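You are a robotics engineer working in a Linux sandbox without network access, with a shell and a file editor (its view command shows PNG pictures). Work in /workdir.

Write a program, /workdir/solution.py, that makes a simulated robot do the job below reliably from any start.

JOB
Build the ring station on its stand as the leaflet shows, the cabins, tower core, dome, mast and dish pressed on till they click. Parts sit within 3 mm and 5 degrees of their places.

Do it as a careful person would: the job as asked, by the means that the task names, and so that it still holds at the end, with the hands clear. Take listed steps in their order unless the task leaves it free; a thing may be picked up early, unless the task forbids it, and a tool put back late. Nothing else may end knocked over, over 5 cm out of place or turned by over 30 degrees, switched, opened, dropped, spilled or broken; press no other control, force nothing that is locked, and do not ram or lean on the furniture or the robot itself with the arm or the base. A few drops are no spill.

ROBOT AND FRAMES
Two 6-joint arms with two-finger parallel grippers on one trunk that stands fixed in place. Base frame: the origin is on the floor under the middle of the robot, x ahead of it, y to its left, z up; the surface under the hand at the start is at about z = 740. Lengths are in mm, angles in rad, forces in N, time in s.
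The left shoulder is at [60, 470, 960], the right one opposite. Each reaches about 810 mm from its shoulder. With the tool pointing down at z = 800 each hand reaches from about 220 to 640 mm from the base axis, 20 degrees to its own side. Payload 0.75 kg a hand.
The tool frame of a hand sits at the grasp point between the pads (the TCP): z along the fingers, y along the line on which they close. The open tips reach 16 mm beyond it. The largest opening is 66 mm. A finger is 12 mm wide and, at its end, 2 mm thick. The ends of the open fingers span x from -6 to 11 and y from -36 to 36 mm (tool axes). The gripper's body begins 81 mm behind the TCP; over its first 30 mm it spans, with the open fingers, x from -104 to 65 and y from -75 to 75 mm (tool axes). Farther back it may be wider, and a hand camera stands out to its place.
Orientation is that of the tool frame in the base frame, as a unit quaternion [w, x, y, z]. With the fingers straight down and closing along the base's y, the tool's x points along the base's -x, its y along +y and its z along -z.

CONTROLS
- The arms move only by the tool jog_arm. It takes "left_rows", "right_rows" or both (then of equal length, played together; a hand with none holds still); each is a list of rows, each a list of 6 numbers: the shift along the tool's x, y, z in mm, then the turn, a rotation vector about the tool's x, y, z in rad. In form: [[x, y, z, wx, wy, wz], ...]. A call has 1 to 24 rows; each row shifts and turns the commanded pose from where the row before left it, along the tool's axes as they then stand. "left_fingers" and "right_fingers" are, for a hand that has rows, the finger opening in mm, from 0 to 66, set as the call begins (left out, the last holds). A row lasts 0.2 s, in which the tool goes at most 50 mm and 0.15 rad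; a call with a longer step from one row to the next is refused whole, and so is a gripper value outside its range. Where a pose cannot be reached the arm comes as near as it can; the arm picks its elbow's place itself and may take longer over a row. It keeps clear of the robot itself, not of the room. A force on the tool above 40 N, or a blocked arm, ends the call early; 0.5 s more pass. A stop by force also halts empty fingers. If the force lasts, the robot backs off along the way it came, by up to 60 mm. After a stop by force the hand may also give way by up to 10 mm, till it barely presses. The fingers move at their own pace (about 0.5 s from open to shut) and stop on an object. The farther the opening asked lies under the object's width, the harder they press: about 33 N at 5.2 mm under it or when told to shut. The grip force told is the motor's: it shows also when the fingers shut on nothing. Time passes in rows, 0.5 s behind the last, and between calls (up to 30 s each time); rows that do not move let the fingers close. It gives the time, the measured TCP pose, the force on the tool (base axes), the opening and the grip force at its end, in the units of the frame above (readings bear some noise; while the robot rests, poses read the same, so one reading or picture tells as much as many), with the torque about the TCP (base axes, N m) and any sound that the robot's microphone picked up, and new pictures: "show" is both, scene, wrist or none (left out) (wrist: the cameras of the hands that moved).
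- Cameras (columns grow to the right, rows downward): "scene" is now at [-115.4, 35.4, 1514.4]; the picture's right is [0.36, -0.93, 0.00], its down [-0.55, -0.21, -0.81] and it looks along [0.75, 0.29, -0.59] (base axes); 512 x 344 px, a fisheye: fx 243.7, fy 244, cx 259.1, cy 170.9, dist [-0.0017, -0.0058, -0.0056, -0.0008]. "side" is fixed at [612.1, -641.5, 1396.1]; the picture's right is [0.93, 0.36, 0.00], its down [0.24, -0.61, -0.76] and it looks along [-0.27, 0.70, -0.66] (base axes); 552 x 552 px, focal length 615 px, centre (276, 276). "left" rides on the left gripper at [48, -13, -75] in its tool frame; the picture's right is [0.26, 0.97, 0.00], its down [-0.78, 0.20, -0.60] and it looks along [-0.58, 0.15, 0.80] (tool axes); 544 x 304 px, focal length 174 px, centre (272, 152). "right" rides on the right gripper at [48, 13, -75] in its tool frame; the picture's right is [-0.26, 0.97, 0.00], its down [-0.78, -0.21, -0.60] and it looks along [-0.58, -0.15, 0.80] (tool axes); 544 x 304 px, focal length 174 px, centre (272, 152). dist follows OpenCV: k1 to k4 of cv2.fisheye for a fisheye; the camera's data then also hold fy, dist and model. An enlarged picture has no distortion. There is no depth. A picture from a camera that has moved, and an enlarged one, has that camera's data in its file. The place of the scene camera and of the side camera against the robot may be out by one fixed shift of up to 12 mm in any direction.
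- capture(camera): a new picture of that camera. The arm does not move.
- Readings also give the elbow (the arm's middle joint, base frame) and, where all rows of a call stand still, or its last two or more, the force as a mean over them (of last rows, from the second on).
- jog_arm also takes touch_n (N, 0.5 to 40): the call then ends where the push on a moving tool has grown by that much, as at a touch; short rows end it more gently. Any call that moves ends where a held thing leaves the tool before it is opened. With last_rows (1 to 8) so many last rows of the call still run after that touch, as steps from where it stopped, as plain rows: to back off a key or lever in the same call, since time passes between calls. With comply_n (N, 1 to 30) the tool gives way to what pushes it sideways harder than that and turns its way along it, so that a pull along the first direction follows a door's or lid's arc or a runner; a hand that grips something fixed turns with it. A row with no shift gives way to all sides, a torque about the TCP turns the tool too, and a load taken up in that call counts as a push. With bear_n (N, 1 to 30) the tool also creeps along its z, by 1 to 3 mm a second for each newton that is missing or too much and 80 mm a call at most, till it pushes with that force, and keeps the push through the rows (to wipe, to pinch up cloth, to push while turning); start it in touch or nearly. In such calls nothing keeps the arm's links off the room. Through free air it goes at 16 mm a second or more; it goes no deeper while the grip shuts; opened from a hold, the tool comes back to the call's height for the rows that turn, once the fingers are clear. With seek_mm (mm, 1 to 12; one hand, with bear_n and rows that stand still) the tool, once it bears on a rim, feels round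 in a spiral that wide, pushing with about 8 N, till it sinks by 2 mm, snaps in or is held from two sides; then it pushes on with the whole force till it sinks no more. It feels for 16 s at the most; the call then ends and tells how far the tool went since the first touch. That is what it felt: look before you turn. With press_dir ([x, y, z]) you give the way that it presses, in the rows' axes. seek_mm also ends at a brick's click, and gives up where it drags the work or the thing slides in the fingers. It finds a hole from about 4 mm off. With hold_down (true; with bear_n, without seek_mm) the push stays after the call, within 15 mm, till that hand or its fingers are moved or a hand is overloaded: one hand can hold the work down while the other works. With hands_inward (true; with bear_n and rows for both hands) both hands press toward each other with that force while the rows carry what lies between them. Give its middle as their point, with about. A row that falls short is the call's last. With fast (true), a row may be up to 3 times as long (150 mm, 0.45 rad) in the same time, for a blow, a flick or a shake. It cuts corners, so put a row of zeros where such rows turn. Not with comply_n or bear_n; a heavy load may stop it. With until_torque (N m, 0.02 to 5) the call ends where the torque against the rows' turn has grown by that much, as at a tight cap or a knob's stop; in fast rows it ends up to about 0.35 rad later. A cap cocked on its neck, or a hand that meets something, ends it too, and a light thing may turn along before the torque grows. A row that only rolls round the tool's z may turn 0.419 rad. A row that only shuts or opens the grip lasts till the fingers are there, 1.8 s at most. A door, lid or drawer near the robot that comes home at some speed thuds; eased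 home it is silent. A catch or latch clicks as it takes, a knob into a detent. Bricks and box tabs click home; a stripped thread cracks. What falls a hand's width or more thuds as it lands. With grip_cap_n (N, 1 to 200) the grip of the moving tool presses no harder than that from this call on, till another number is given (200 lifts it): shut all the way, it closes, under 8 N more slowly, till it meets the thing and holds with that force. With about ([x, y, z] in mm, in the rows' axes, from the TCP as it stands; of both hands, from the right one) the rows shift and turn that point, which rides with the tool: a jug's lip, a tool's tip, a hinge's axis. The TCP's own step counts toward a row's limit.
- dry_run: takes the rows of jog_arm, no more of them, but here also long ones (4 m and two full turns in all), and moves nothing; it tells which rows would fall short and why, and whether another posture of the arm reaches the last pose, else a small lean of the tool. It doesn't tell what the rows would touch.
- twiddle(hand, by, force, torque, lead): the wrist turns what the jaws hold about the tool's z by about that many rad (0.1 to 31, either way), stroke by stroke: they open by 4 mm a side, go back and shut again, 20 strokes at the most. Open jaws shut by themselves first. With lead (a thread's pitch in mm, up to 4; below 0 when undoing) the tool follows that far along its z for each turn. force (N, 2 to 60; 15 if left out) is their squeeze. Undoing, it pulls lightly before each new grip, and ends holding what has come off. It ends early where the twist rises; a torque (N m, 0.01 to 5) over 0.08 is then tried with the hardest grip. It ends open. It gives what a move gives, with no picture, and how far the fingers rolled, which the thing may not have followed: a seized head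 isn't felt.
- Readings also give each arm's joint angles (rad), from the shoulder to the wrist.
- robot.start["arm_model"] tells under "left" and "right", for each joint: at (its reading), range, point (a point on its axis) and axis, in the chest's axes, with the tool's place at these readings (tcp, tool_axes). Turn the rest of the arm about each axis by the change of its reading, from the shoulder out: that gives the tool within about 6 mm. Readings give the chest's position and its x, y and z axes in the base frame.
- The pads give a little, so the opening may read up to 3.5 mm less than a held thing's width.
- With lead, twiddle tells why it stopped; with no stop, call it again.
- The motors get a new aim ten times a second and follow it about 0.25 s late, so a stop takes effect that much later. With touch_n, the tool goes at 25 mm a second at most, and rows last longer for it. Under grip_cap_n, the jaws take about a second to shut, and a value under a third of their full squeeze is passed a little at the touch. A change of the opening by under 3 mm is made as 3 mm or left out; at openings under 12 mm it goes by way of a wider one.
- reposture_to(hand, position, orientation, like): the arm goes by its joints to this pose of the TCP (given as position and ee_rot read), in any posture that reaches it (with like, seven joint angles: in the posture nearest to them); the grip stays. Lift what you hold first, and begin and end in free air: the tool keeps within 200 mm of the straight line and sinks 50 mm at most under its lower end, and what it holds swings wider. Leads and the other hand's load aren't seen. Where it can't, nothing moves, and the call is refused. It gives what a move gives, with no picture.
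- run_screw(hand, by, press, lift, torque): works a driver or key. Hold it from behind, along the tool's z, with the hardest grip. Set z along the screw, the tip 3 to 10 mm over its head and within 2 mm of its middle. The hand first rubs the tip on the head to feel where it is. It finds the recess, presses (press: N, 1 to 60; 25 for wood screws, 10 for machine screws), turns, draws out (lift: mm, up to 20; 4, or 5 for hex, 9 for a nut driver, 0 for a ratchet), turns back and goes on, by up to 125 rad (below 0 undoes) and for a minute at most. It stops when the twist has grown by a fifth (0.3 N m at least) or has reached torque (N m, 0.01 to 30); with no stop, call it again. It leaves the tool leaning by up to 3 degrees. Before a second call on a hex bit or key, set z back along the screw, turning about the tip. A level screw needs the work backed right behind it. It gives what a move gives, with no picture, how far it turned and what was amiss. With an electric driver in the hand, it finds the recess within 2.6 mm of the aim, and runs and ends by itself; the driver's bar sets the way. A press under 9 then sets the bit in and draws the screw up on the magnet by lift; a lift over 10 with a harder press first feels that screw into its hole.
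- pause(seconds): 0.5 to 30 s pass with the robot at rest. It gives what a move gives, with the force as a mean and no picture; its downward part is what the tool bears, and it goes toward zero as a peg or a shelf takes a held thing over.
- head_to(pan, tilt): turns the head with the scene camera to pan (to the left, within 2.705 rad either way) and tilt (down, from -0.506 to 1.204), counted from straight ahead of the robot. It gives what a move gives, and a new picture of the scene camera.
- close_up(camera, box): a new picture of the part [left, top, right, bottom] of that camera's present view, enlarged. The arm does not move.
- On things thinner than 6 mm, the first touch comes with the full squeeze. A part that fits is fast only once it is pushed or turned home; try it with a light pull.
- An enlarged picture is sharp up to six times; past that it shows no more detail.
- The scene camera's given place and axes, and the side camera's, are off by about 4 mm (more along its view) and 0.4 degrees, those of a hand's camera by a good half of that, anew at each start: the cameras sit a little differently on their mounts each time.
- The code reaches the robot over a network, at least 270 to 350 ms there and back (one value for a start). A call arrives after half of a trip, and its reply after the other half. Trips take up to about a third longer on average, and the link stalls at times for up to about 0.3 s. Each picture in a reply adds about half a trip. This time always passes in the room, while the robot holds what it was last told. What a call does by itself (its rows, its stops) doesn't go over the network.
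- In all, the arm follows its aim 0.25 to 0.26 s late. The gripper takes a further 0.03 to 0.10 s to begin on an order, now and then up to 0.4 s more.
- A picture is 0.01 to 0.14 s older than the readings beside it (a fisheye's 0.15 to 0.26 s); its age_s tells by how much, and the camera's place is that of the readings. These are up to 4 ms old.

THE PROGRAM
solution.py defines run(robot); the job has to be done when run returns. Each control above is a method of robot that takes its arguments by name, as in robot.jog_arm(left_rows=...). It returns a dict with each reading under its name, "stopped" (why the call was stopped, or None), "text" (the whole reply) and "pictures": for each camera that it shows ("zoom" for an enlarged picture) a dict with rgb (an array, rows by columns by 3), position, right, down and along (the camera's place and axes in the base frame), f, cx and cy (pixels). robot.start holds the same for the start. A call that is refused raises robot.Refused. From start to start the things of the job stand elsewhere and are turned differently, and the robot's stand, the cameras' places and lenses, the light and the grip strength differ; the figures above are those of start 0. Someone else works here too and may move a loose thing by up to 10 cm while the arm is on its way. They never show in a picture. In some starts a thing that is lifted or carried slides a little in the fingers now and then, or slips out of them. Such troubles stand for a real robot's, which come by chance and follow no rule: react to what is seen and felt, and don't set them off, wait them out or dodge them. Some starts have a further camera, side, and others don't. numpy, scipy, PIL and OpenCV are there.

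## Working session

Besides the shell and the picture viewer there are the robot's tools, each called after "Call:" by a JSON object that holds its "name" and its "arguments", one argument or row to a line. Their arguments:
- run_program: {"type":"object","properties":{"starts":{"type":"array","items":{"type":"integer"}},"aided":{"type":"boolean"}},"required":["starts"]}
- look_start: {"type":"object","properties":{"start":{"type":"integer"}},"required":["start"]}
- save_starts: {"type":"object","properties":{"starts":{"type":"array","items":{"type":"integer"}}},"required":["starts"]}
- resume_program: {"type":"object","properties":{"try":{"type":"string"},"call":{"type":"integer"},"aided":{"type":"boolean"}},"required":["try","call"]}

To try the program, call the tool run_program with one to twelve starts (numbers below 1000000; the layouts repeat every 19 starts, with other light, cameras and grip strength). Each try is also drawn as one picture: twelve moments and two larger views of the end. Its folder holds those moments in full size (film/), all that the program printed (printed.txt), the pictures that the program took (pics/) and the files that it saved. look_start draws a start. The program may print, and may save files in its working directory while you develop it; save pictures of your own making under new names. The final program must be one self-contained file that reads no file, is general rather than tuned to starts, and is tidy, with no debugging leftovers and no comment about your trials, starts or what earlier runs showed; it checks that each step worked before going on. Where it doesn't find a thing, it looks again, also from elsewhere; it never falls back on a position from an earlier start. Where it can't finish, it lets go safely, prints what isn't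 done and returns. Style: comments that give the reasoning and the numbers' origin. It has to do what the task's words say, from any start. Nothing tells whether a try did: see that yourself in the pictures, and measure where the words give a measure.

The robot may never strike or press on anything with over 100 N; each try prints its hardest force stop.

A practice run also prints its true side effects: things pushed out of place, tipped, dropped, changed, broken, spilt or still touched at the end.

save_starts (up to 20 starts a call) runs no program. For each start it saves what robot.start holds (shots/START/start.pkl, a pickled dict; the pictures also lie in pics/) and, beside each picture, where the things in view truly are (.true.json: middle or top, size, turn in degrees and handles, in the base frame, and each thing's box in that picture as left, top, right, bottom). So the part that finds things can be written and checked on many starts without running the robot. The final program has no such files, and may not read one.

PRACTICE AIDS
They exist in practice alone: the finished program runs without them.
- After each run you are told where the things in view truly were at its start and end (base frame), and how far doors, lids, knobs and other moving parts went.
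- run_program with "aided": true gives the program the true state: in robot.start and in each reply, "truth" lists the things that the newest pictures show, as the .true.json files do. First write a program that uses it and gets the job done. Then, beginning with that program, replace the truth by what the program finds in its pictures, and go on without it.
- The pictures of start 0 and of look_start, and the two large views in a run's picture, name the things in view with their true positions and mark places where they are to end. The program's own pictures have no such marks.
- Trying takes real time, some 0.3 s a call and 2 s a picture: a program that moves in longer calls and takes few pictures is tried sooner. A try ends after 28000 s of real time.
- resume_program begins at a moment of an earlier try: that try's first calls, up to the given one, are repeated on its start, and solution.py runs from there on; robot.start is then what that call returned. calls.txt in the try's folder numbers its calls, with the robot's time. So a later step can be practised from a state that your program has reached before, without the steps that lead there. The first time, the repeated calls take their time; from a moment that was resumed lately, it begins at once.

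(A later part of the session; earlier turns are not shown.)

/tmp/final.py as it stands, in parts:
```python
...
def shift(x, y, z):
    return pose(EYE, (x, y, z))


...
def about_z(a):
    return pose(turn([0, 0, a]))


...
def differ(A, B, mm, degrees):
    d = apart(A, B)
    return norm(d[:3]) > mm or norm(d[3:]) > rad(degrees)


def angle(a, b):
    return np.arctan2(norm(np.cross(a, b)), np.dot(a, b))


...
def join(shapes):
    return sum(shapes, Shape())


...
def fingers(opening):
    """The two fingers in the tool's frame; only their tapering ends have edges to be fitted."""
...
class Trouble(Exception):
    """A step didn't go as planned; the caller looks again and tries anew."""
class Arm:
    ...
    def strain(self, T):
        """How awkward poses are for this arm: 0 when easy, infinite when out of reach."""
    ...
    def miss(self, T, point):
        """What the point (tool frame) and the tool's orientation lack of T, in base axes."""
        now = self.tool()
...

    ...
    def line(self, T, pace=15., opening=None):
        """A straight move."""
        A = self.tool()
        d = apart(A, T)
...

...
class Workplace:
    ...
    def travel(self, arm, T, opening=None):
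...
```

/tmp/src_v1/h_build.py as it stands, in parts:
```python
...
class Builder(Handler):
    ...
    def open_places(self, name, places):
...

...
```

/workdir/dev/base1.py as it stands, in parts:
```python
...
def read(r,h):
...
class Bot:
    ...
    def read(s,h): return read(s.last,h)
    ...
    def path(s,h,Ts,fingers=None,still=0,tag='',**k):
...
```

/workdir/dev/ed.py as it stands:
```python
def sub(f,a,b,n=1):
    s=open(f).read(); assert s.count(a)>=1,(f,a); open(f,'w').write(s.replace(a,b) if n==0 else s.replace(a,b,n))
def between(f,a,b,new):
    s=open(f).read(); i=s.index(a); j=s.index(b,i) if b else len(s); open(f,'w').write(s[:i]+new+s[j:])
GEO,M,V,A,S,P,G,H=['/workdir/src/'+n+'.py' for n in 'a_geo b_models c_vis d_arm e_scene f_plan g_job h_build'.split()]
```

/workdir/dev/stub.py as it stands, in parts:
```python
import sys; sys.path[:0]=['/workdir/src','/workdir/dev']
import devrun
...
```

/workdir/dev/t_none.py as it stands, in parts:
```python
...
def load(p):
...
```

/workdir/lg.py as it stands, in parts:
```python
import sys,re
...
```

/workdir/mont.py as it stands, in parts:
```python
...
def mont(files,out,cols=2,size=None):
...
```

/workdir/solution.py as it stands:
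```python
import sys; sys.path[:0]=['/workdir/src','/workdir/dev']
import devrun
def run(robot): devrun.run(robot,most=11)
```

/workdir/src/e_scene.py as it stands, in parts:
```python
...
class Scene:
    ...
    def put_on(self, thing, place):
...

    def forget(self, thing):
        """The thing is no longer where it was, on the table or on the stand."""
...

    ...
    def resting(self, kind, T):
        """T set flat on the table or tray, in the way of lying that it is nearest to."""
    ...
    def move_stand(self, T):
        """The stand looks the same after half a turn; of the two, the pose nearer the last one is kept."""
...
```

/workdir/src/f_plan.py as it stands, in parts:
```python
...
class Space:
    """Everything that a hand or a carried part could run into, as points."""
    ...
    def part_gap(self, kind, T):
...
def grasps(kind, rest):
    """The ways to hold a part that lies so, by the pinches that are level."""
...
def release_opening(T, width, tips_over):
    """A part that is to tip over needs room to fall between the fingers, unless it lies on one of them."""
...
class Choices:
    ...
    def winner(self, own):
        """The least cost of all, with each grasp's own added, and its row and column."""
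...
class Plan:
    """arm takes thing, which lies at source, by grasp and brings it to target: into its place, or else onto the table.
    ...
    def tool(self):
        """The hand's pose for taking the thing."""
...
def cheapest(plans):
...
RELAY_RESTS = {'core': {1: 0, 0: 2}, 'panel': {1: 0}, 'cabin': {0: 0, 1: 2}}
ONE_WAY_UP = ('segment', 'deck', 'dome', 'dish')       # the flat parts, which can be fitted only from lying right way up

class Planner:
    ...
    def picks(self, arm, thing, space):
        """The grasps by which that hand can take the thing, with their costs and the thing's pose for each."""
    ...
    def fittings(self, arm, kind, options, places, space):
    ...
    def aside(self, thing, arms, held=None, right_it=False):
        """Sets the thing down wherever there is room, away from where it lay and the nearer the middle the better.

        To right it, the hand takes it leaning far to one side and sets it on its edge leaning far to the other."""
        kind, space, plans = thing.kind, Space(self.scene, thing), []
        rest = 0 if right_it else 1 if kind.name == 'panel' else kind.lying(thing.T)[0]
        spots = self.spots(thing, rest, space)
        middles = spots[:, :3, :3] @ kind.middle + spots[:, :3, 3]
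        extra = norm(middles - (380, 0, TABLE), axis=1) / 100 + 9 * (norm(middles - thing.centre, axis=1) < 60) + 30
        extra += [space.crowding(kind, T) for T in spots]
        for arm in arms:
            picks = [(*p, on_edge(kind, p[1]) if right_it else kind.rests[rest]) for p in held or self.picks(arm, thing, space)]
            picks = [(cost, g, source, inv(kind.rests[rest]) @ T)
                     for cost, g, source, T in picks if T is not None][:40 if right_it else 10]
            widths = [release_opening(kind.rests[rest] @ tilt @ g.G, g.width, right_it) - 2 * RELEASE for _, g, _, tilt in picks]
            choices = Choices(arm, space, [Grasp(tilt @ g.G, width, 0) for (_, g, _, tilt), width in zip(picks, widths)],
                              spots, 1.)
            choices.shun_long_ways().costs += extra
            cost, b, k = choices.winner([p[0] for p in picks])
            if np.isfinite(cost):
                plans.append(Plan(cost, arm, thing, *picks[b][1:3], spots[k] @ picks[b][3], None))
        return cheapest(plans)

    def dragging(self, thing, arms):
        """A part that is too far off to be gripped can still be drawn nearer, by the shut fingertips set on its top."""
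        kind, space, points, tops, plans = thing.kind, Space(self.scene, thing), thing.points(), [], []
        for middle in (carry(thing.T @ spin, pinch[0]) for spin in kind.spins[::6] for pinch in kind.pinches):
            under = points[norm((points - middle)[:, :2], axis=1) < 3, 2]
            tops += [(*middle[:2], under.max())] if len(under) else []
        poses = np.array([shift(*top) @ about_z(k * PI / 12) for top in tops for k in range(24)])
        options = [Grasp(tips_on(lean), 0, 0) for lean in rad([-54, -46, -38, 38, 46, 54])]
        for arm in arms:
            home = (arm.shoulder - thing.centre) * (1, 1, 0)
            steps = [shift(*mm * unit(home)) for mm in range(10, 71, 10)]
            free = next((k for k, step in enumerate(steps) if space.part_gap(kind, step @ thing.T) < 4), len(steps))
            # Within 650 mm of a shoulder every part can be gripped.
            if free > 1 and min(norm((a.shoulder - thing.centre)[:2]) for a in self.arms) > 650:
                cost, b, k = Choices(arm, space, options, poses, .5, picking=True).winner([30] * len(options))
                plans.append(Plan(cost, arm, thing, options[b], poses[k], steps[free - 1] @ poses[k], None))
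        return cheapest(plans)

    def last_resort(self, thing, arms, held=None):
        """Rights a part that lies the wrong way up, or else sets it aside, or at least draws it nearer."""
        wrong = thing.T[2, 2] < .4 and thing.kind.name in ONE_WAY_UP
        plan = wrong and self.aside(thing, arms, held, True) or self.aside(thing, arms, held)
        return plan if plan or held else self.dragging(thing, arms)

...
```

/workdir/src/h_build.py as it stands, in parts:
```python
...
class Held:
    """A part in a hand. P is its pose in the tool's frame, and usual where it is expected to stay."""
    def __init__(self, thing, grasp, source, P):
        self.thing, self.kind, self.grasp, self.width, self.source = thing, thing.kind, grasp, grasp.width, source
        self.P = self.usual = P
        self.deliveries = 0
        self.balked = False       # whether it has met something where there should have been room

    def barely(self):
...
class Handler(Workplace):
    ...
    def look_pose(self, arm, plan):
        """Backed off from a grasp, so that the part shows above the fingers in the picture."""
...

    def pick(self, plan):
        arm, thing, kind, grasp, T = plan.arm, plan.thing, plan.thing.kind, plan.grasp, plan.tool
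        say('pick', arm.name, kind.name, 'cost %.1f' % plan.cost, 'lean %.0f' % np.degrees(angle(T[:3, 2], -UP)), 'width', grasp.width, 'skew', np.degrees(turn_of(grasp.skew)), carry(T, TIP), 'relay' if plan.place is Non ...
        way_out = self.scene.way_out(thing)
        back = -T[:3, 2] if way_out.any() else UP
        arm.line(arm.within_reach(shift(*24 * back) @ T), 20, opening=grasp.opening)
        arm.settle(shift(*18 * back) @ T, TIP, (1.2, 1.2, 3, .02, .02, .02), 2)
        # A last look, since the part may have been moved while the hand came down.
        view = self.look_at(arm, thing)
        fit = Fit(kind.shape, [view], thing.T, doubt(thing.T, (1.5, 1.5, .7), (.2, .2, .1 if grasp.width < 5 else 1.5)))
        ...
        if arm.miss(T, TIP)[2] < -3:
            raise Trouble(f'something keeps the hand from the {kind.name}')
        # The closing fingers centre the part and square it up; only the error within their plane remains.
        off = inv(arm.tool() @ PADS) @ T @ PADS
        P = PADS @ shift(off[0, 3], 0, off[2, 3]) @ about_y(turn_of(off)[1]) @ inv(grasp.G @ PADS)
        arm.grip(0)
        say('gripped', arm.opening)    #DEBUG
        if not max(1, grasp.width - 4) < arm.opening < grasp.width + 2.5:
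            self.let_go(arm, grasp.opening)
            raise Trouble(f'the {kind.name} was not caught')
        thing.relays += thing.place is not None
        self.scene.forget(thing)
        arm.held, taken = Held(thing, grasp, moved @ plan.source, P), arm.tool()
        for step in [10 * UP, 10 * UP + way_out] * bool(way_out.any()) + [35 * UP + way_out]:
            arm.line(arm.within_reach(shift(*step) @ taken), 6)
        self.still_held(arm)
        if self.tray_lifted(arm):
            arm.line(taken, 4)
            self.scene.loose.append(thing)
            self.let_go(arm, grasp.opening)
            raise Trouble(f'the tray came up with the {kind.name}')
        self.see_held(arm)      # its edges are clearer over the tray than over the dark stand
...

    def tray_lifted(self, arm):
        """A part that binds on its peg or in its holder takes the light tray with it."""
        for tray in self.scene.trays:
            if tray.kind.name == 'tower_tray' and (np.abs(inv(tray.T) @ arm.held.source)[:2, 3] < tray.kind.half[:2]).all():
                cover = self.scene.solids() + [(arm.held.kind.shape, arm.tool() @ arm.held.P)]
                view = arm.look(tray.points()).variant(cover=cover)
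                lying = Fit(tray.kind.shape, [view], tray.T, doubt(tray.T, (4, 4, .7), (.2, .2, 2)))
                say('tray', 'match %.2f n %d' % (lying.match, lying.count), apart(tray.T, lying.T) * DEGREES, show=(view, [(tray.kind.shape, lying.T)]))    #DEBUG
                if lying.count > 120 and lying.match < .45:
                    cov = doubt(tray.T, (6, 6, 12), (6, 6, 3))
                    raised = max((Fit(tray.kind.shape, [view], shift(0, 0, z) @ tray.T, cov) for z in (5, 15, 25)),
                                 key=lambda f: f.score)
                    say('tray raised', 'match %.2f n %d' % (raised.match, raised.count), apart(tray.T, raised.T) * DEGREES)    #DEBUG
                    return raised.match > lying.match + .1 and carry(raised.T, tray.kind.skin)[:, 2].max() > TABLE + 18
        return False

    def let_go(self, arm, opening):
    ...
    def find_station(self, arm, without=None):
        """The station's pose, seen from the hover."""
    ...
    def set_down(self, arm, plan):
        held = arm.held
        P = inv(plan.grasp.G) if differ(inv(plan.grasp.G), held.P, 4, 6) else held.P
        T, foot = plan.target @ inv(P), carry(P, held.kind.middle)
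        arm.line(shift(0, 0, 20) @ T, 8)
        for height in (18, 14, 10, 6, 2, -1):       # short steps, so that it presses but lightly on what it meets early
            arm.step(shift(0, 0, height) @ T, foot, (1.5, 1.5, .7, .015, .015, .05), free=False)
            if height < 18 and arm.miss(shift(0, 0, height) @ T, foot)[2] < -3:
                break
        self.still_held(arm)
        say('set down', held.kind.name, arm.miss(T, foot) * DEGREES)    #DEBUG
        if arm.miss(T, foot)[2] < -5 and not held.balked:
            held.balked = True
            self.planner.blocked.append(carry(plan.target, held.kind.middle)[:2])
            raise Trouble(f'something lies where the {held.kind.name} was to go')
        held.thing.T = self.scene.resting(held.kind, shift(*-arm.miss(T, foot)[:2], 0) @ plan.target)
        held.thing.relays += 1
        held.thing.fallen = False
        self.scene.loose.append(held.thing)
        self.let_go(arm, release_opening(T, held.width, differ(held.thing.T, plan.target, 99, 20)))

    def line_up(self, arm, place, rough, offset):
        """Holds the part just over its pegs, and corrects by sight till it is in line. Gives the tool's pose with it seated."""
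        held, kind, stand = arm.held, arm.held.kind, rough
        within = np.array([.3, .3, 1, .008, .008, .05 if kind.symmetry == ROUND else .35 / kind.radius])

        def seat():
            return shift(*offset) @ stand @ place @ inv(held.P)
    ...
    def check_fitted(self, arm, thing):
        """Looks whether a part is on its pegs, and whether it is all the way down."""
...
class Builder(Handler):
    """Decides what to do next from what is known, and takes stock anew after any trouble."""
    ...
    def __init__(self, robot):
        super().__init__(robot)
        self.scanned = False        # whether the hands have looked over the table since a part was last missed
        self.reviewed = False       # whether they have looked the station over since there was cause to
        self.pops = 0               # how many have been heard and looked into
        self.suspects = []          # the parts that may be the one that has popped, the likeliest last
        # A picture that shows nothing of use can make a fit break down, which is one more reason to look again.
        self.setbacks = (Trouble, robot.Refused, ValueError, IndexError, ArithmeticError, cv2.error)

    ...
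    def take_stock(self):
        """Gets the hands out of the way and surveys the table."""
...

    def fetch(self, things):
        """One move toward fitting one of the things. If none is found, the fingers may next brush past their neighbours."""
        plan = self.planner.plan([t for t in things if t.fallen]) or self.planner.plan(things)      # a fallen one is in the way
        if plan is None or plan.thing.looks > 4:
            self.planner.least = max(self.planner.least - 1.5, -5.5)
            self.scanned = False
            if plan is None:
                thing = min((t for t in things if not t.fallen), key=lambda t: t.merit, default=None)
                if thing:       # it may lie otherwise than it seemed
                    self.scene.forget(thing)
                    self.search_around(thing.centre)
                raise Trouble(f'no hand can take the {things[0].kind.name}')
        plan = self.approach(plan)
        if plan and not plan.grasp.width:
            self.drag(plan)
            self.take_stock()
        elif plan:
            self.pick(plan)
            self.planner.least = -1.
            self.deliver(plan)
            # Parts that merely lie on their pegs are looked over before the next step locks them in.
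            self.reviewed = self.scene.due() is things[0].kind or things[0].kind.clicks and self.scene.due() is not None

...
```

```bash
cd /workdir; cp dev/final_v2.py solution.py; python3 lg.py 054_start132 0 900 'TROUBLE|heard|pick|checkpoint|stand moved' | cut -c1-150 | head -70; python3 lg.py 054_start132 3400 3600 'checkpoint|end cpu' | cut -c1-150
```

```text
38 stand moved [0.27 -0.44 0. 0. 0. 0.] [-0.2 0.33 -0.83 -0.01 -1.69 3.34] [0.06 0.28 3.18] [7.13 3.79 -13.38] [1.3 -1.6 -1.4]
74 stand moved [31.74 -76.31 0. 0. 0. 0.05] [0.97 0.31 -0.58 -2.23 -3.44 -0.76] [-0.8 -0. 1.67] [8.03 4.39 -13.38] [1.37 -1.85 -3.7]
74 TROUBLE the right arm is not calibrated
107 stand moved [0.22 -0.62 0. 0. 0. -0.] [0.92 0.42 -0.48 -2.17 -3.32 -0.69] [-0.5 -0.01 -1.17] [6.13 2.75 -13.38] [1.35 -1.86 -3.68]
122 == checkpoint segment 0 cpu 28
129 pick left segment cost 2.0 lean 28 width 17 skew [0. 0. 0.] [497.1 251.02 748.74] 
166 == checkpoint segment 1 cpu 33
170 pick left segment cost 2.1 lean 21 width 17 skew [0. 0. 0.] [548.59 266.74 747.66] 
209 == checkpoint segment 2 cpu 38
214 pick left segment cost 2.5 lean 35 width 17 skew [0. 0. 0.] [443.59 274.98 748.77] 
267 == checkpoint segment 3 cpu 42
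271 pick left segment cost 9.5 lean 14 width 17 skew [0. 0. 0.] [616.59 290.42 747.34] relay
294 == checkpoint segment 3 cpu 45
300 pick right segment cost 3.8 lean 35 width 17 skew [0. 0. 0.] [442.63 16.2 744.28] 
347 == checkpoint cabin 4 cpu 49
354 pick left cabin cost 0.8 lean 21 width 19.7 skew [0. 0. 0.] [543.37 162.79 750.24] 
389  > reposture_to heard: snap
393 == checkpoint cabin 5 cpu 54
397 pick left cabin cost 1.2 lean 21 width 19.7 skew [0. 0. 0.] [389.25 151.35 749.58] 
430  > reposture_to heard: snap
434 == checkpoint cabin 6 cpu 58
438 pick left cabin cost 8.1 lean 7 width 41.5 skew [0. 0. 0.] [477.21 162.27 749.18] relay
461 == checkpoint cabin 6 cpu 63
468 pick right cabin cost 2.3 lean 35 width 19.7 skew [0. 0. 0.] [414.67 78.54 744.69] 
501  > reposture_to heard: snap
505 == checkpoint cabin 7 cpu 66
512 pick left cabin cost 34.2 lean 35 width 41.5 skew [0. 0. 0.] [605.3 159.57 750.01] relay
536 == checkpoint cabin 7 cpu 71
543 pick right cabin cost 31.1 lean 14 width 19.7 skew [0. 0. 0.] [412.65 0.83 745.45] relay
565 == checkpoint cabin 7 cpu 79
569 pick right cabin cost 30.8 lean 14 width 19.7 skew [0. 0. 0.] [410.81 -58.7 745.23] relay
593 == checkpoint cabin 7 cpu 85
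597 pick right cabin cost 30.9 lean 14 width 19.7 skew [0. 0. 0.] [411.73 21.17 744.78] relay
620 == checkpoint cabin 7 cpu 93
624 pick right cabin cost 31.1 lean 14 width 19.7 skew [0. 0. 0.] [411.12 -38.53 745.3] relay
650 == checkpoint cabin 7 cpu 100
654 pick right cabin cost 31.0 lean 14 width 19.7 skew [0. 0. 0.] [429.56 21.27 744.99] relay
679 == checkpoint cabin 7 cpu 109
683 pick right cabin cost 31.1 lean 14 width 19.7 skew [0. 0. 0.] [410.99 -38.92 745.12] relay
707 == checkpoint cabin 7 cpu 116
711 pick right cabin cost 31.0 lean 14 width 19.7 skew [0. 0. 0.] [430.9 21.26 745.42] relay
737 == checkpoint cabin 7 cpu 124
741 pick right cabin cost 31.1 lean 14 width 19.7 skew [0. 0. 0.] [410.67 -38.9 745.15] relay
766 == checkpoint cabin 7 cpu 131
770 pick right cabin cost 31.0 lean 14 width 19.7 skew [0. 0. 0.] [429.31 20.79 744.87] relay
793 == checkpoint cabin 7 cpu 141
797 pick right cabin cost 31.1 lean 14 width 19.7 skew [0. 0. 0.] [411.32 -38.94 744.92] relay
823 == checkpoint cabin 7 cpu 149
827 pick right cabin cost 31.0 lean 14 width 19.7 skew [0. 0. 0.] [430.19 21.56 745.41] relay
850 == checkpoint cabin 7 cpu 159
854 pick right cabin cost 30.8 lean 14 width 19.7 skew [0. 0. 0.] [410.67 -39.52 745.05] relay
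876 == checkpoint cabin 7 cpu 166
880 pick right cabin cost 30.9 lean 14 width 19.7 skew [0. 0. 0.] [410.82 20.79 744.82] relay
3424 == checkpoint cabin 7 cpu 923
3450 == checkpoint cabin 7 cpu 932
3476 == checkpoint cabin 7 cpu 940
3507 end cpu 948 mem 301
```

```bash
cd /workdir; python3 - <<'E'
import os,json,glob
calls=[l.split() for l in open('runs/053_start132/calls.txt')]
pics=sorted(p for p in os.listdir('runs/053_start132/pics') if p.endswith('.png'))
print(pics[:8],len(pics))
cu=[int(c[0]) for c in calls if c[3] in('close_up','head_to','capture')]
print(len(cu))
off=len(pics)-len(cu)
m={c:pics[i+off] for i,c in enumerate(cu)}
sel=[767,770,798,802,803,810,813,816,817,855,858,872,877,881,885]
print([m[c] for c in sel])
for c in sel:
    d=json.load(open('runs/053_start132/pics/'+m[c][:-4]+'.json'));print(c,[round(x) for x in d['position']],[round(x,2) for x in d['along']])
os.system('python3 mont.py /tmp/m.png 4 380 '+' '.join('runs/053_start132/pics/'+m[c] for c in sel))
E
```

```text
['000_left.png', '000_right.png', '000_scene.png', '000_side.png', '006_scene.png', '007_zoom.png', '008_zoom.png', '009_zoom.png'] 416
412
['1285_zoom.png', '1286_zoom.png', '1292_zoom.png', '1301_zoom.png', '1302_zoom.png', '1307_zoom.png', '1308_zoom.png', '1309_zoom.png', '1310_zoom.png', '1326_zoom.png', '1327_zoom.png', '1328_zoom.png', '132_zoom.png', '1331_zoom.png', '133_zoom.png']
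767 [-123, -4, 1490] [0.62, -0.03, -0.78]
770 [-123, -4, 1490] [0.62, -0.03, -0.78]
798 [308, 120, 1032] [0.66, -0.47, -0.59]
802 [552, -101, 900] [-0.21, 0.1, -0.97]
803 [552, -101, 900] [-0.21, 0.1, -0.97]
810 [-123, -4, 1490] [0.62, -0.03, -0.78]
813 [-123, -4, 1490] [0.62, -0.03, -0.78]
816 [-123, -4, 1490] [0.62, -0.03, -0.78]
817 [-123, -4, 1490] [0.62, -0.03, -0.78]
855 [-123, -4, 1490] [0.62, -0.03, -0.78]
858 [-123, -4, 1490] [0.62, -0.03, -0.78]
872 [-123, -4, 1490] [0.62, -0.03, -0.78]
877 [538, 269, 1154] [-0.3, 0.21, -0.93]
881 [309, 120, 1033] [0.66, -0.47, -0.59]
885 [538, 269, 1154] [-0.3, 0.21, -0.93]
```

View /tmp/m.png

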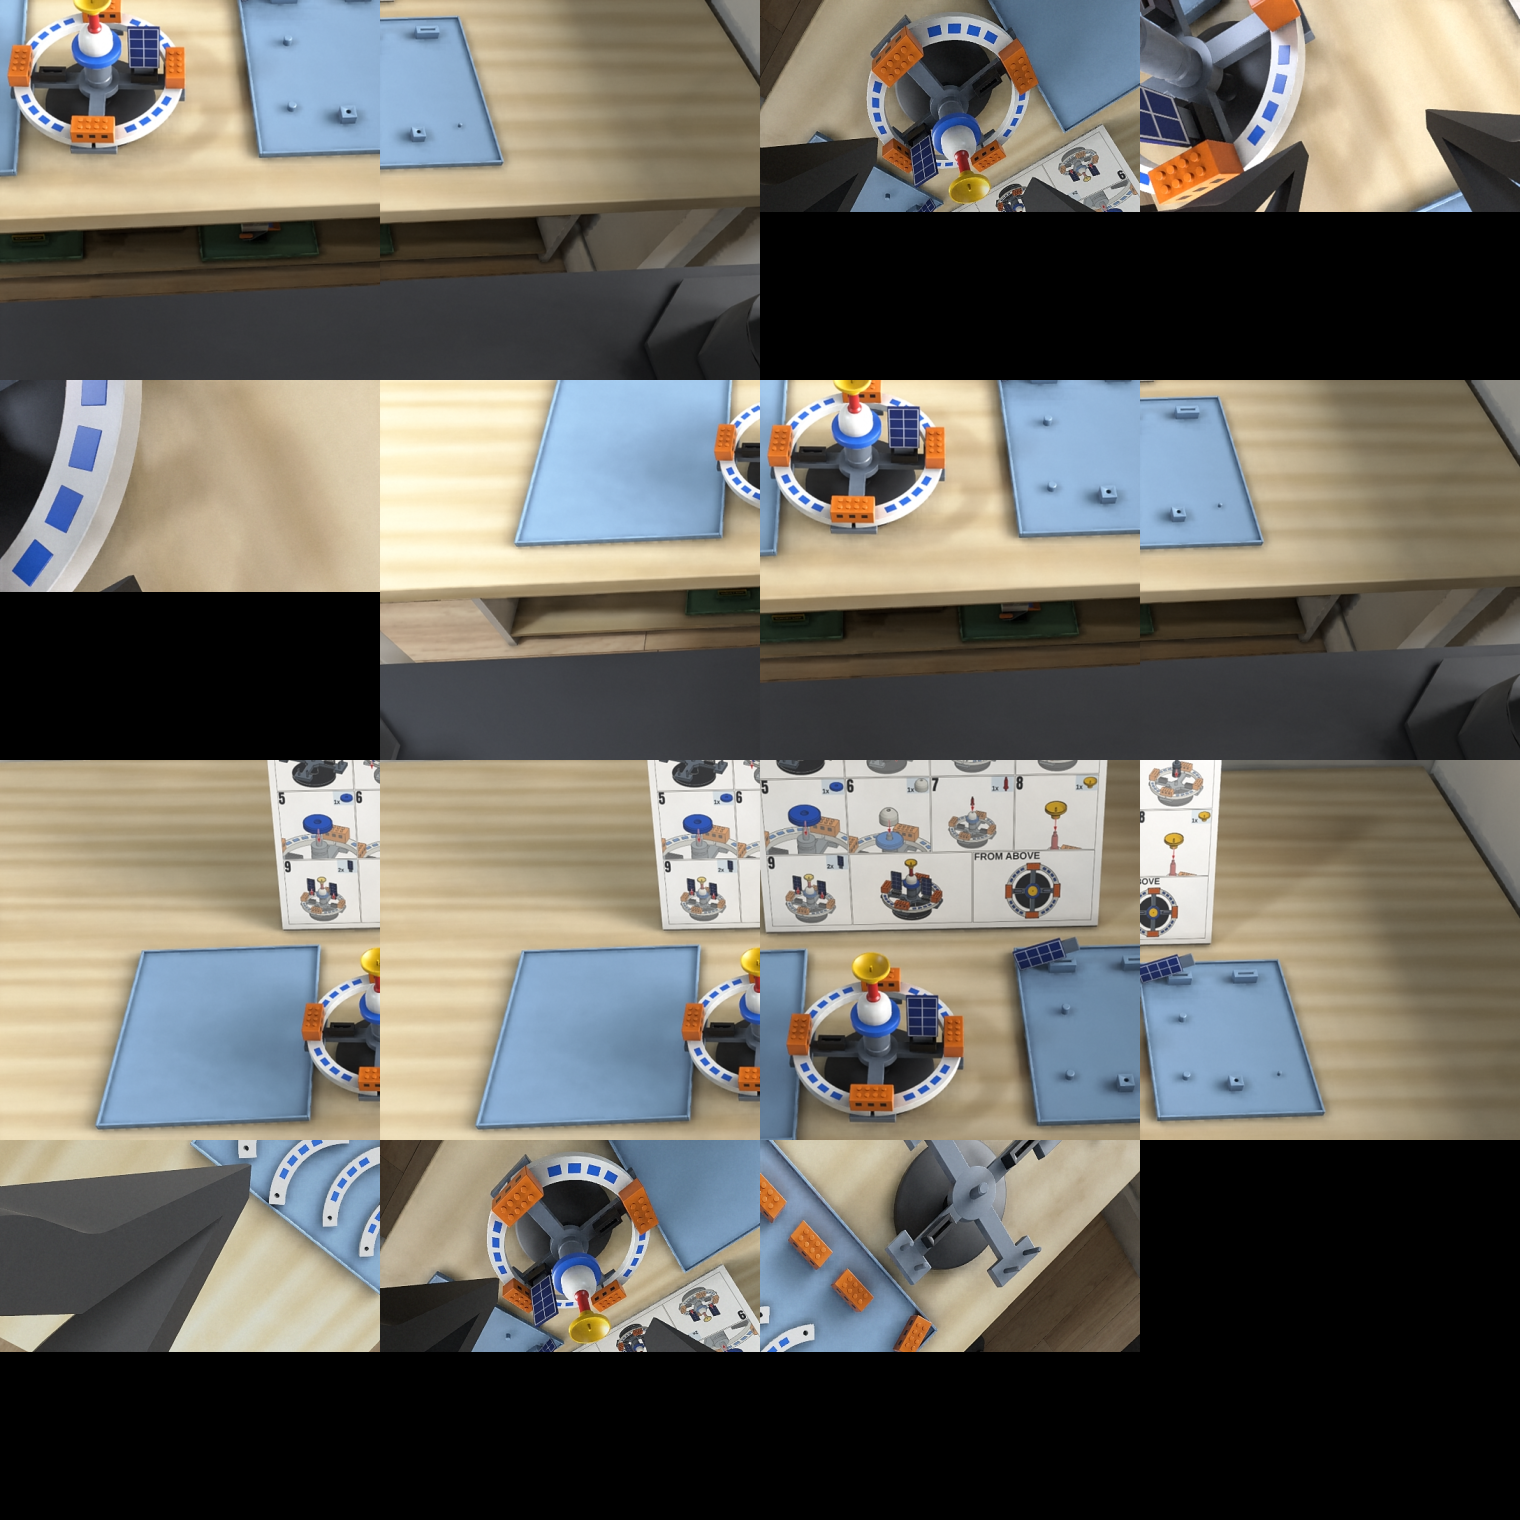

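```bash
cd /workdir; python3 - <<'E'
import os,json
sel=[768,799,803,804,811,814,817,818,856,859,873,878,882,883,886,899]
D='runs/053_start132/pics/'
sel=[c for c in sel if os.path.exists(D+f'{c}_zoom.png')]
for c in sel:
    d=json.load(open(D+f'{c}_zoom.json'));print(c,[round(x) for x in d['position']],[round(x,2) for x in d['along']],[round(x,2) for x in d['right']])
os.system('python3 mont.py /tmp/m.png 4 330 '+' '.join(D+f'{c}_zoom.png' for c in sel))
E
```

```text
814 [355, 7, 1017] [0.21, -0.1, -0.97] [0.09, -0.99, 0.12]
817 [413, 4, 966] [0.2, -0.1, -0.97] [0.09, -0.99, 0.12]
883 [-123, -4, 1490] [0.62, -0.03, -0.78] [-0.05, -1.0, 0.0]
886 [461, -77, 1074] [-0.21, 0.19, -0.96] [0.94, -0.24, -0.26]
```

View /tmp/m.png

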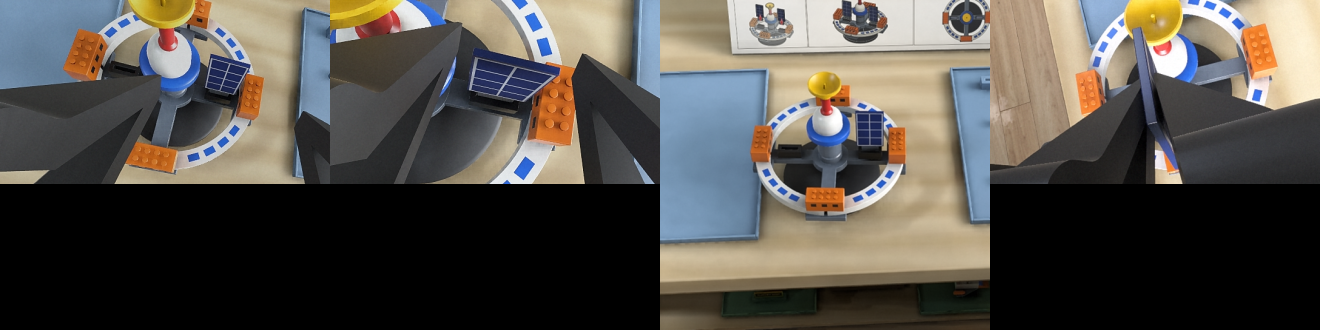

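```bash
cd /workdir; python3 - <<'E'
import os,json
D='runs/053_start132/pics/'
calls=[l.split() for l in open('runs/053_start132/calls.txt')]
pics=sorted((p for p in os.listdir(D) if p.endswith('.png')),key=lambda p:int(p.split('_')[0]))[4:]
cu=[int(c[0]) for c in calls if c[3] in('close_up','head_to','capture')]
m=dict(zip(cu,pics))
sel=[770,786,799,802,803,810,813,817,855,858,872,877,881,882,885,899]
for c in sel:
    d=json.load(open(D+m[c][:-4]+'.json'));print(c,m[c],[round(x) for x in d['position']],[round(x,2) for x in d['along']],[round(x,2) for x in d['right']])
os.system('python3 mont.py /tmp/m.png 4 300 '+' '.join(D+m[c] for c in sel))
E
```

```text
770 828_zoom.png [411, 4, 984] [0.21, -0.11, -0.97] [0.09, -0.99, 0.13]
786 844_zoom.png [549, -225, 965] [0.13, -0.11, -0.98] [0.88, -0.45, 0.17]
799 858_zoom.png [621, -209, 945] [-0.25, 0.03, -0.97] [0.94, -0.21, -0.25]
802 861_zoom.png [463, -56, 1071] [-0.23, 0.01, -0.97] [0.93, -0.28, -0.23]
803 862_zoom.png [463, -56, 1071] [-0.23, 0.01, -0.97] [0.93, -0.28, -0.23]
810 869_zoom.png [-123, -4, 1490] [0.62, -0.03, -0.78] [-0.05, -1.0, 0.0]
813 872_zoom.png [460, -56, 1075] [-0.23, 0.0, -0.97] [0.93, -0.28, -0.22]
817 876_zoom.png [464, -79, 1073] [-0.21, 0.19, -0.96] [0.94, -0.24, -0.26]
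855 915_zoom.png [-123, -4, 1490] [0.62, -0.03, -0.78] [-0.05, -1.0, 0.0]
858 918_zoom.png [620, -206, 945] [-0.25, 0.02, -0.97] [0.94, -0.21, -0.25]
872 932_zoom.png [310, 119, 1032] [0.66, -0.47, -0.58] [0.67, 0.72, 0.18]
877 938_zoom.png [394, -112, 1037] [0.38, 0.67, -0.64] [-0.72, 0.65, 0.26]
881 942_zoom.png [551, -225, 966] [0.13, -0.11, -0.98] [0.88, -0.45, 0.17]
882 943_zoom.png [551, -225, 966] [0.13, -0.11, -0.99] [0.88, -0.45, 0.17]
885 946_zoom.png [589, -164, 928] [-0.04, -0.27, -0.96] [0.99, -0.15, -0.0]
899 960_zoom.png [-123, -4, 1490] [0.62, -0.03, -0.78] [-0.05, -1.0, 0.0]
```

View /tmp/m.png

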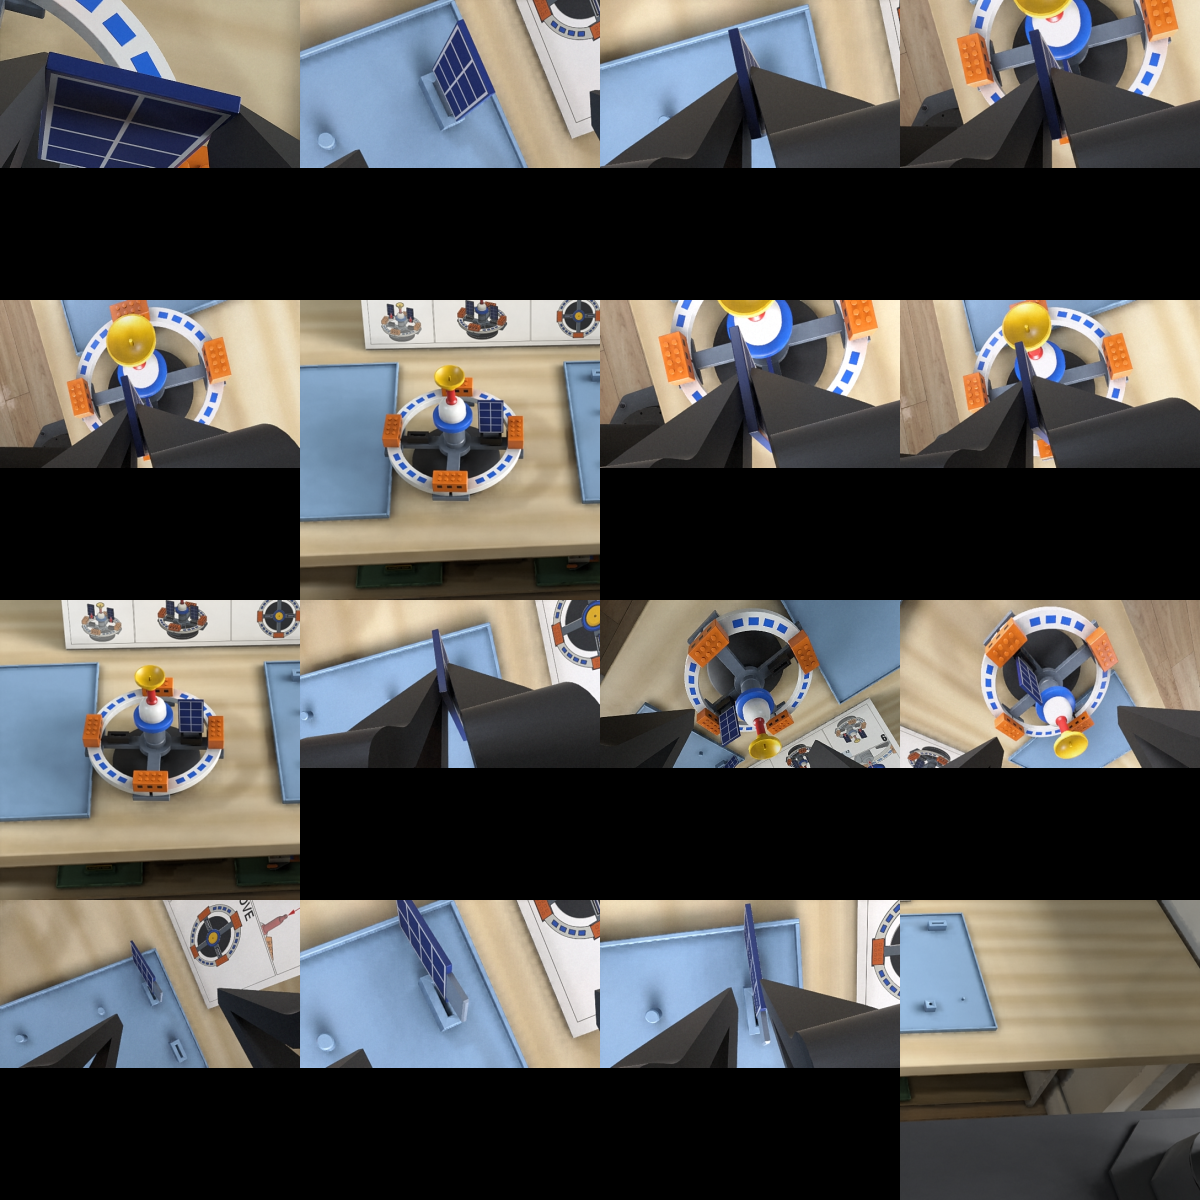

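```bash
cd /workdir; cp -r src dev/src_v2; python3 - <<'E'
import sys
sys.path.insert(0,'/workdir/dev')
from ed import *
sub(H,"""        self.P = self.usual = P
        self.deliveries = 0
""","""        self.P = self.usual = P
        self.place = thing.place        # where on the stand it was taken from, if from there
        self.deliveries = 0
""")
sub(H,"""    def pick(self, plan):
        arm, thing, kind, grasp, T =""","""    def close_on(self, plan):
        \"\"\"Comes down round the thing and shuts the fingers. Gives it as held.\"\"\"
        arm, thing, kind, grasp, T =""")
sub(H,"""        thing.relays += thing.place is not None
        self.scene.forget(thing)
        arm.held, taken = Held(thing, grasp, moved @ plan.source, P), arm.tool()
""","""        return Held(thing, grasp, moved @ plan.source, P)

    def pick(self, plan):
        arm, thing, way_out = plan.arm, plan.thing, self.scene.way_out(plan.thing)
        arm.held, taken = self.close_on(plan), arm.tool()
        thing.relays += thing.place is not None
        self.scene.forget(thing)
""")
sub(H,"""            self.let_go(arm, grasp.opening)
            raise Trouble(f'the tray came up with the {kind.name}')""","""            self.let_go(arm, plan.grasp.opening)
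            raise Trouble(f'the tray came up with the {thing.kind.name}')""")
sub(H,"""    def tray_lifted(self, arm):""","""    def haul(self, plan):
        \"\"\"Takes the station by a cabin and slides it over the table.\"\"\"
        arm, way, before = plan.arm, (plan.target - plan.source)[:3, 3], self.scene.stand.T
        self.travel(arm, self.look_pose(arm, plan), 66)
        plan.source = self.find_station(arm) @ inv(before) @ plan.source
        self.close_on(plan)
        try:
            arm.line(shift(*way) @ arm.tool(), 4)
        finally:
            self.let_go(arm, plan.grasp.opening)
        self.scene.move_stand(shift(*way) @ self.scene.stand.T)

    def tray_lifted(self, arm):""")
sub(H,"""        held.thing.T = self.scene.resting(held.kind, shift(*-arm.miss(T, foot)[:2], 0) @ plan.target)
        held.thing.relays += 1
        held.thing.fallen = False
        self.scene.loose.append(held.thing)
        self.let_go(arm, release_opening(T, held.width, differ(held.thing.T, plan.target, 99, 20)))
""","""        held.thing.relays += 1
        if held.place is not None and plan.target is held.source:       # it has gone back onto the stand
            self.scene.put_on(held.thing, held.place)
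            self.let_go(arm, held.width + 2 * RELEASE)
            self.check_fitted(arm, held.thing)
        else:
            held.thing.T = self.scene.resting(held.kind, shift(*-arm.miss(T, foot)[:2], 0) @ plan.target)
            held.thing.fallen = False
            self.scene.loose.append(held.thing)
            self.let_go(arm, release_opening(T, held.width, differ(held.thing.T, plan.target, 99, 20)))
""")
sub(H,"""        self.suspects = []          # the parts""","""        self.hauls = 0              # how often the stand has been drawn nearer
        self.suspects = []          # the parts""")
sub(H,"""        if plan is None or plan.thing.looks > 4:
""","""        if (plan is None or plan.cost > LAST_RESORT) and not self.planner.in_reach(things[0].kind):
            self.draw_stand_nearer()
            return
        if plan is None or plan.thing.looks > 4:
""")
sub(H,"""    def fetch(self, things):""","""    def draw_stand_nearer(self):
        \"\"\"Only a stand that has been pushed off has places out of reach; three hauls undo the longest push.\"\"\"
        plan = self.hauls < 3 and self.planner.hauling()
        if not plan:
            raise Trouble(f'no hand can get to the place for the {self.scene.due().name}')
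        self.hauls += 1
        self.haul(plan)
        self.take_stock()

    def fetch(self, things):""")
sub(P,"""ONE_WAY_UP = ('segment'""","""LAST_RESORT = 30.       # the least cost of a move that doesn't lead on to fitting the part
HAUL = 35.      # how far the stand is drawn at a time, well within the 50 mm that things may end out of place
ONE_WAY_UP = ('segment'""")
sub(P,"9 * (norm(middles - thing.centre, axis=1) < 60) + 30","9 * (norm(middles - thing.centre, axis=1) < 60) + LAST_RESORT")
sub(P,".winner([30] * len(options))",".winner([LAST_RESORT] * len(options))")
sub(P,"""    def last_resort(self, thing, arms, held=None):""","""    def in_reach(self, kind):
        \"\"\"Whether a hand could put a part of that kind into an open place, if it held it as it liked.\"\"\"
        space, places = Space(self.scene, *self.scene.loose), self.scene.open_places(kind)
        options = [g for rest in {0, *RELAY_RESTS.get(kind.name, ())} for g in grasps(kind, rest)]
        return any(np.isfinite(self.fittings(arm, kind, options, places, space).winner([0] * len(options))[0])
                   for arm in self.arms)

    def hauling(self):
        \"\"\"Draws the stand toward the robot by a cabin that has clicked, best by the leading one, which turns it least.\"\"\"
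        scene, plans = self.scene, []
        around = Space(scene, scene.stand, *scene.built)
        for heading, thing in product(rad([0, 25, -25, 50, -50]), scene.built):
            way = about_z(heading)[:3, 0] * -HAUL
            if thing.kind.name == 'cabin' and thing.clicked and around.part_gap(scene.stand.kind, shift(*way) @ scene.stand.T) > 2:
                extra = 3 * abs(heading) + 3 * angle(way, (thing.centre - scene.stand.centre) * (1, 1, 0))
                for arm in self.arms:
                    plans += [Plan(cost + extra + arm.strain(shift(*way) @ source @ g.G), arm, thing, g, source,
                                   shift(*way) @ source, None)
                              for cost, g, source in self.picks(arm, thing, Space(scene, thing))[:10]]
        return cheapest(plans)

    def last_resort(self, thing, arms, held=None):""")
E
cd dev; timeout 200 python3 - <<'E'
from dv import *
import devrun,time
from h_build import *
b=pickle.load(open('/workdir/runs/054_start132/ck536.pkl','rb'));sc=b.scene;k=KINDS['cabin']
t=time.time();print(b.planner.in_reach(k),time.time()-t)
p=b.planner.hauling();print(p and (p.cost,p.arm.name,p.thing.centre,p.grasp.width,(p.target-p.source)[:3,3],np.degrees(angle(p.tool[:3,2],-UP))),time.time()-t)
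T0=sc.stand.T
for dx in (10,20,35,70):
    sc.move_stand(shift(-dx,0,0)@T0);r=b.planner.in_reach(k);p=b.planner.plan([x for x in sc.loose if x.kind is k]);print(dx,r,p and (round(p.cost,1),p.arm.name,p.place is not None),time.time()-t)
E
```

```text
Traceback (most recent call last):
  File "<stdin>", line 4, in <module>
AttributeError: Can't get attribute 'Refused' on <module '__main__' from '<stdin>'>
```

```bash
cd /workdir/dev; timeout 200 python3 - <<'E'
from dv import *
import devrun,time
from h_build import *
class Refused(Exception): pass
b=pickle.load(open('/workdir/runs/054_start132/ck536.pkl','rb'));sc=b.scene;k=KINDS['cabin']
t=time.time();print(b.planner.in_reach(k),time.time()-t)
p=b.planner.hauling();print(p and (p.cost,p.arm.name,p.thing.centre,p.grasp.width,(p.target-p.source)[:3,3],np.degrees(angle(p.tool[:3,2],-UP))),time.time()-t)
T0=sc.stand.T
for dx in (10,20,35,70):
    sc.move_stand(shift(-dx,0,0)@T0);r=b.planner.in_reach(k);p=b.planner.plan([x for x in sc.loose if x.kind is k]);print(dx,r,p and (round(p.cost,1),p.arm.name,p.place is not None),time.time()-t)
E
```

```text
False 0.08005380630493164
(np.float64(1.345813333329499), 'left', array([495.77,  30.91, 807.6 ]), 19.7, array([-35.,   0.,   0.]), np.float64(20.999999999999996)) 6.544763565063477
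10 False (np.float64(31.1), 'right', False) 12.518481016159058
20 False (np.float64(31.1), 'right', False) 18.094103813171387
35 True (np.float64(28.0), 'right', False) 21.467472314834595
70 True (np.float64(18.2), 'left', False) 26.413915634155273
```

```bash
cd /workdir; python3 - <<'E'
import sys
sys.path.insert(0,'/workdir/dev')
from ed import *
s=open(P).read()
a=s.index("        scene, plans = self.scene, []\n        around =");b=s.index("    def last_resort")
s=s[:a]+'''        scene, plans = self.scene, []
        around, ways = Space(scene, scene.stand, *scene.built), [about_z(a)[:3, 0] * -HAUL for a in rad([0, 25, -25, 50, -50])]
        way = next((w for w in ways if around.part_gap(scene.stand.kind, shift(*w) @ scene.stand.T) > 2), None)
        for thing, arm in product(scene.built, self.arms):
            if way is not None and thing.kind.name == 'cabin' and thing.clicked:
                askew = 3 * angle(way, (thing.centre - scene.stand.centre) * (1, 1, 0))
                plans += [Plan(cost + askew + arm.strain(shift(*way) @ T @ g.G), arm, thing, g, T, shift(*way) @ T, None)
                          for cost, g, T in self.picks(arm, thing, Space(scene, thing))]
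        return cheapest(plans)

'''+s[b:]
open(P,'w').write(s)
E
cat > solution.py <<'E'
import sys; sys.path[:0]=['/workdir/src','/workdir/dev']
import devrun
devrun.Builder.hauls=0; devrun.Builder.MOST_MOVES=24
def run(robot): devrun.run(robot,most=5,resume='/workdir/runs/054_start132/ck536.pkl')
E
```

```text
(no output)
```

Call:
{"name": "resume_program", "arguments": {
  "try": "054_start132",
  "call": 536
}}

```text
start 132: the program ran to its end; ended at 1784 s after 571 calls; force stops 0; side effects: none; picture: runs/055_start132/film.png
truly, at the start (base frame, mm): station stand middle [489.0, 4.0, 773.0], turned -91.0 degrees; ring segment middle [600.0, 276.0, 750.0], turned -90.0 degrees; cabin middle [596.0, 162.0, 754.0], turned -90.0 degrees; ring segment middle [540.0, 294.0, 750.0], turned -97.0 degrees; cabin middle [532.0, 162.0, 754.0], turned -90.0 degrees; ring segment middle [484.0, 276.0, 750.0], turned -90.0 degrees; cabin middle [468.0, 162.0, 754.0], turned -90.0 degrees; ring segment middle [426.0, 276.0, 750.0], turned -90.0 degrees; cabin middle [381.0, 148.0, 754.0], turned -164.0 degrees; deck ring middle [490.0, -291.0, 750.0], turned 58.0 degrees; solar panel middle [596.0, -189.0, 785.0], turned -91.0 degrees; solar panel middle [595.0, -279.0, 785.0], turned -91.0 degrees; tower core middle [476.0, -194.0, 759.0], turned -139.0 degrees; dome middle [543.0, -204.0, 756.0], turned -180.0 degrees; mast middle [414.0, -303.0, 751.0], turned -154.0 degrees; radar dish middle [360.0, -248.0, 749.0], turned 32.0 degrees
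truly, at the end (base frame, mm): station stand middle [522.0, 52.0, 773.0], turned -87.0 degrees; ring segment middle [576.0, 4.0, 793.0], turned -132.0 degrees; cabin middle [602.0, 57.0, 807.0], turned 4.0 degrees; ring segment middle [468.0, 100.0, 793.0], turned 48.0 degrees; cabin middle [517.0, 132.0, 807.0], turned -88.0 degrees; ring segment middle [474.0, -2.0, 793.0], turned 138.0 degrees; cabin middle [527.0, -28.0, 807.0], turned 94.0 degrees; ring segment middle [570.0, 106.0, 793.0], turned -42.0 degrees; cabin middle [442.0, 47.0, 807.0], turned 3.0 degrees; deck ring middle [522.0, 52.0, 837.0], turned 160.0 degrees; solar panel middle [519.0, 100.0, 827.0], turned -88.0 degrees; solar panel middle [525.0, 4.0, 827.0], turned -87.0 degrees; tower core middle [522.0, 52.0, 820.0], turned -146.0 degrees; dome middle [522.0, 52.0, 854.0], turned -96.0 degrees; mast middle [522.0, 52.0, 877.0], turned 109.0 degrees; radar dish middle [522.0, 52.0, 900.0], turned -174.0 degrees
[]
```

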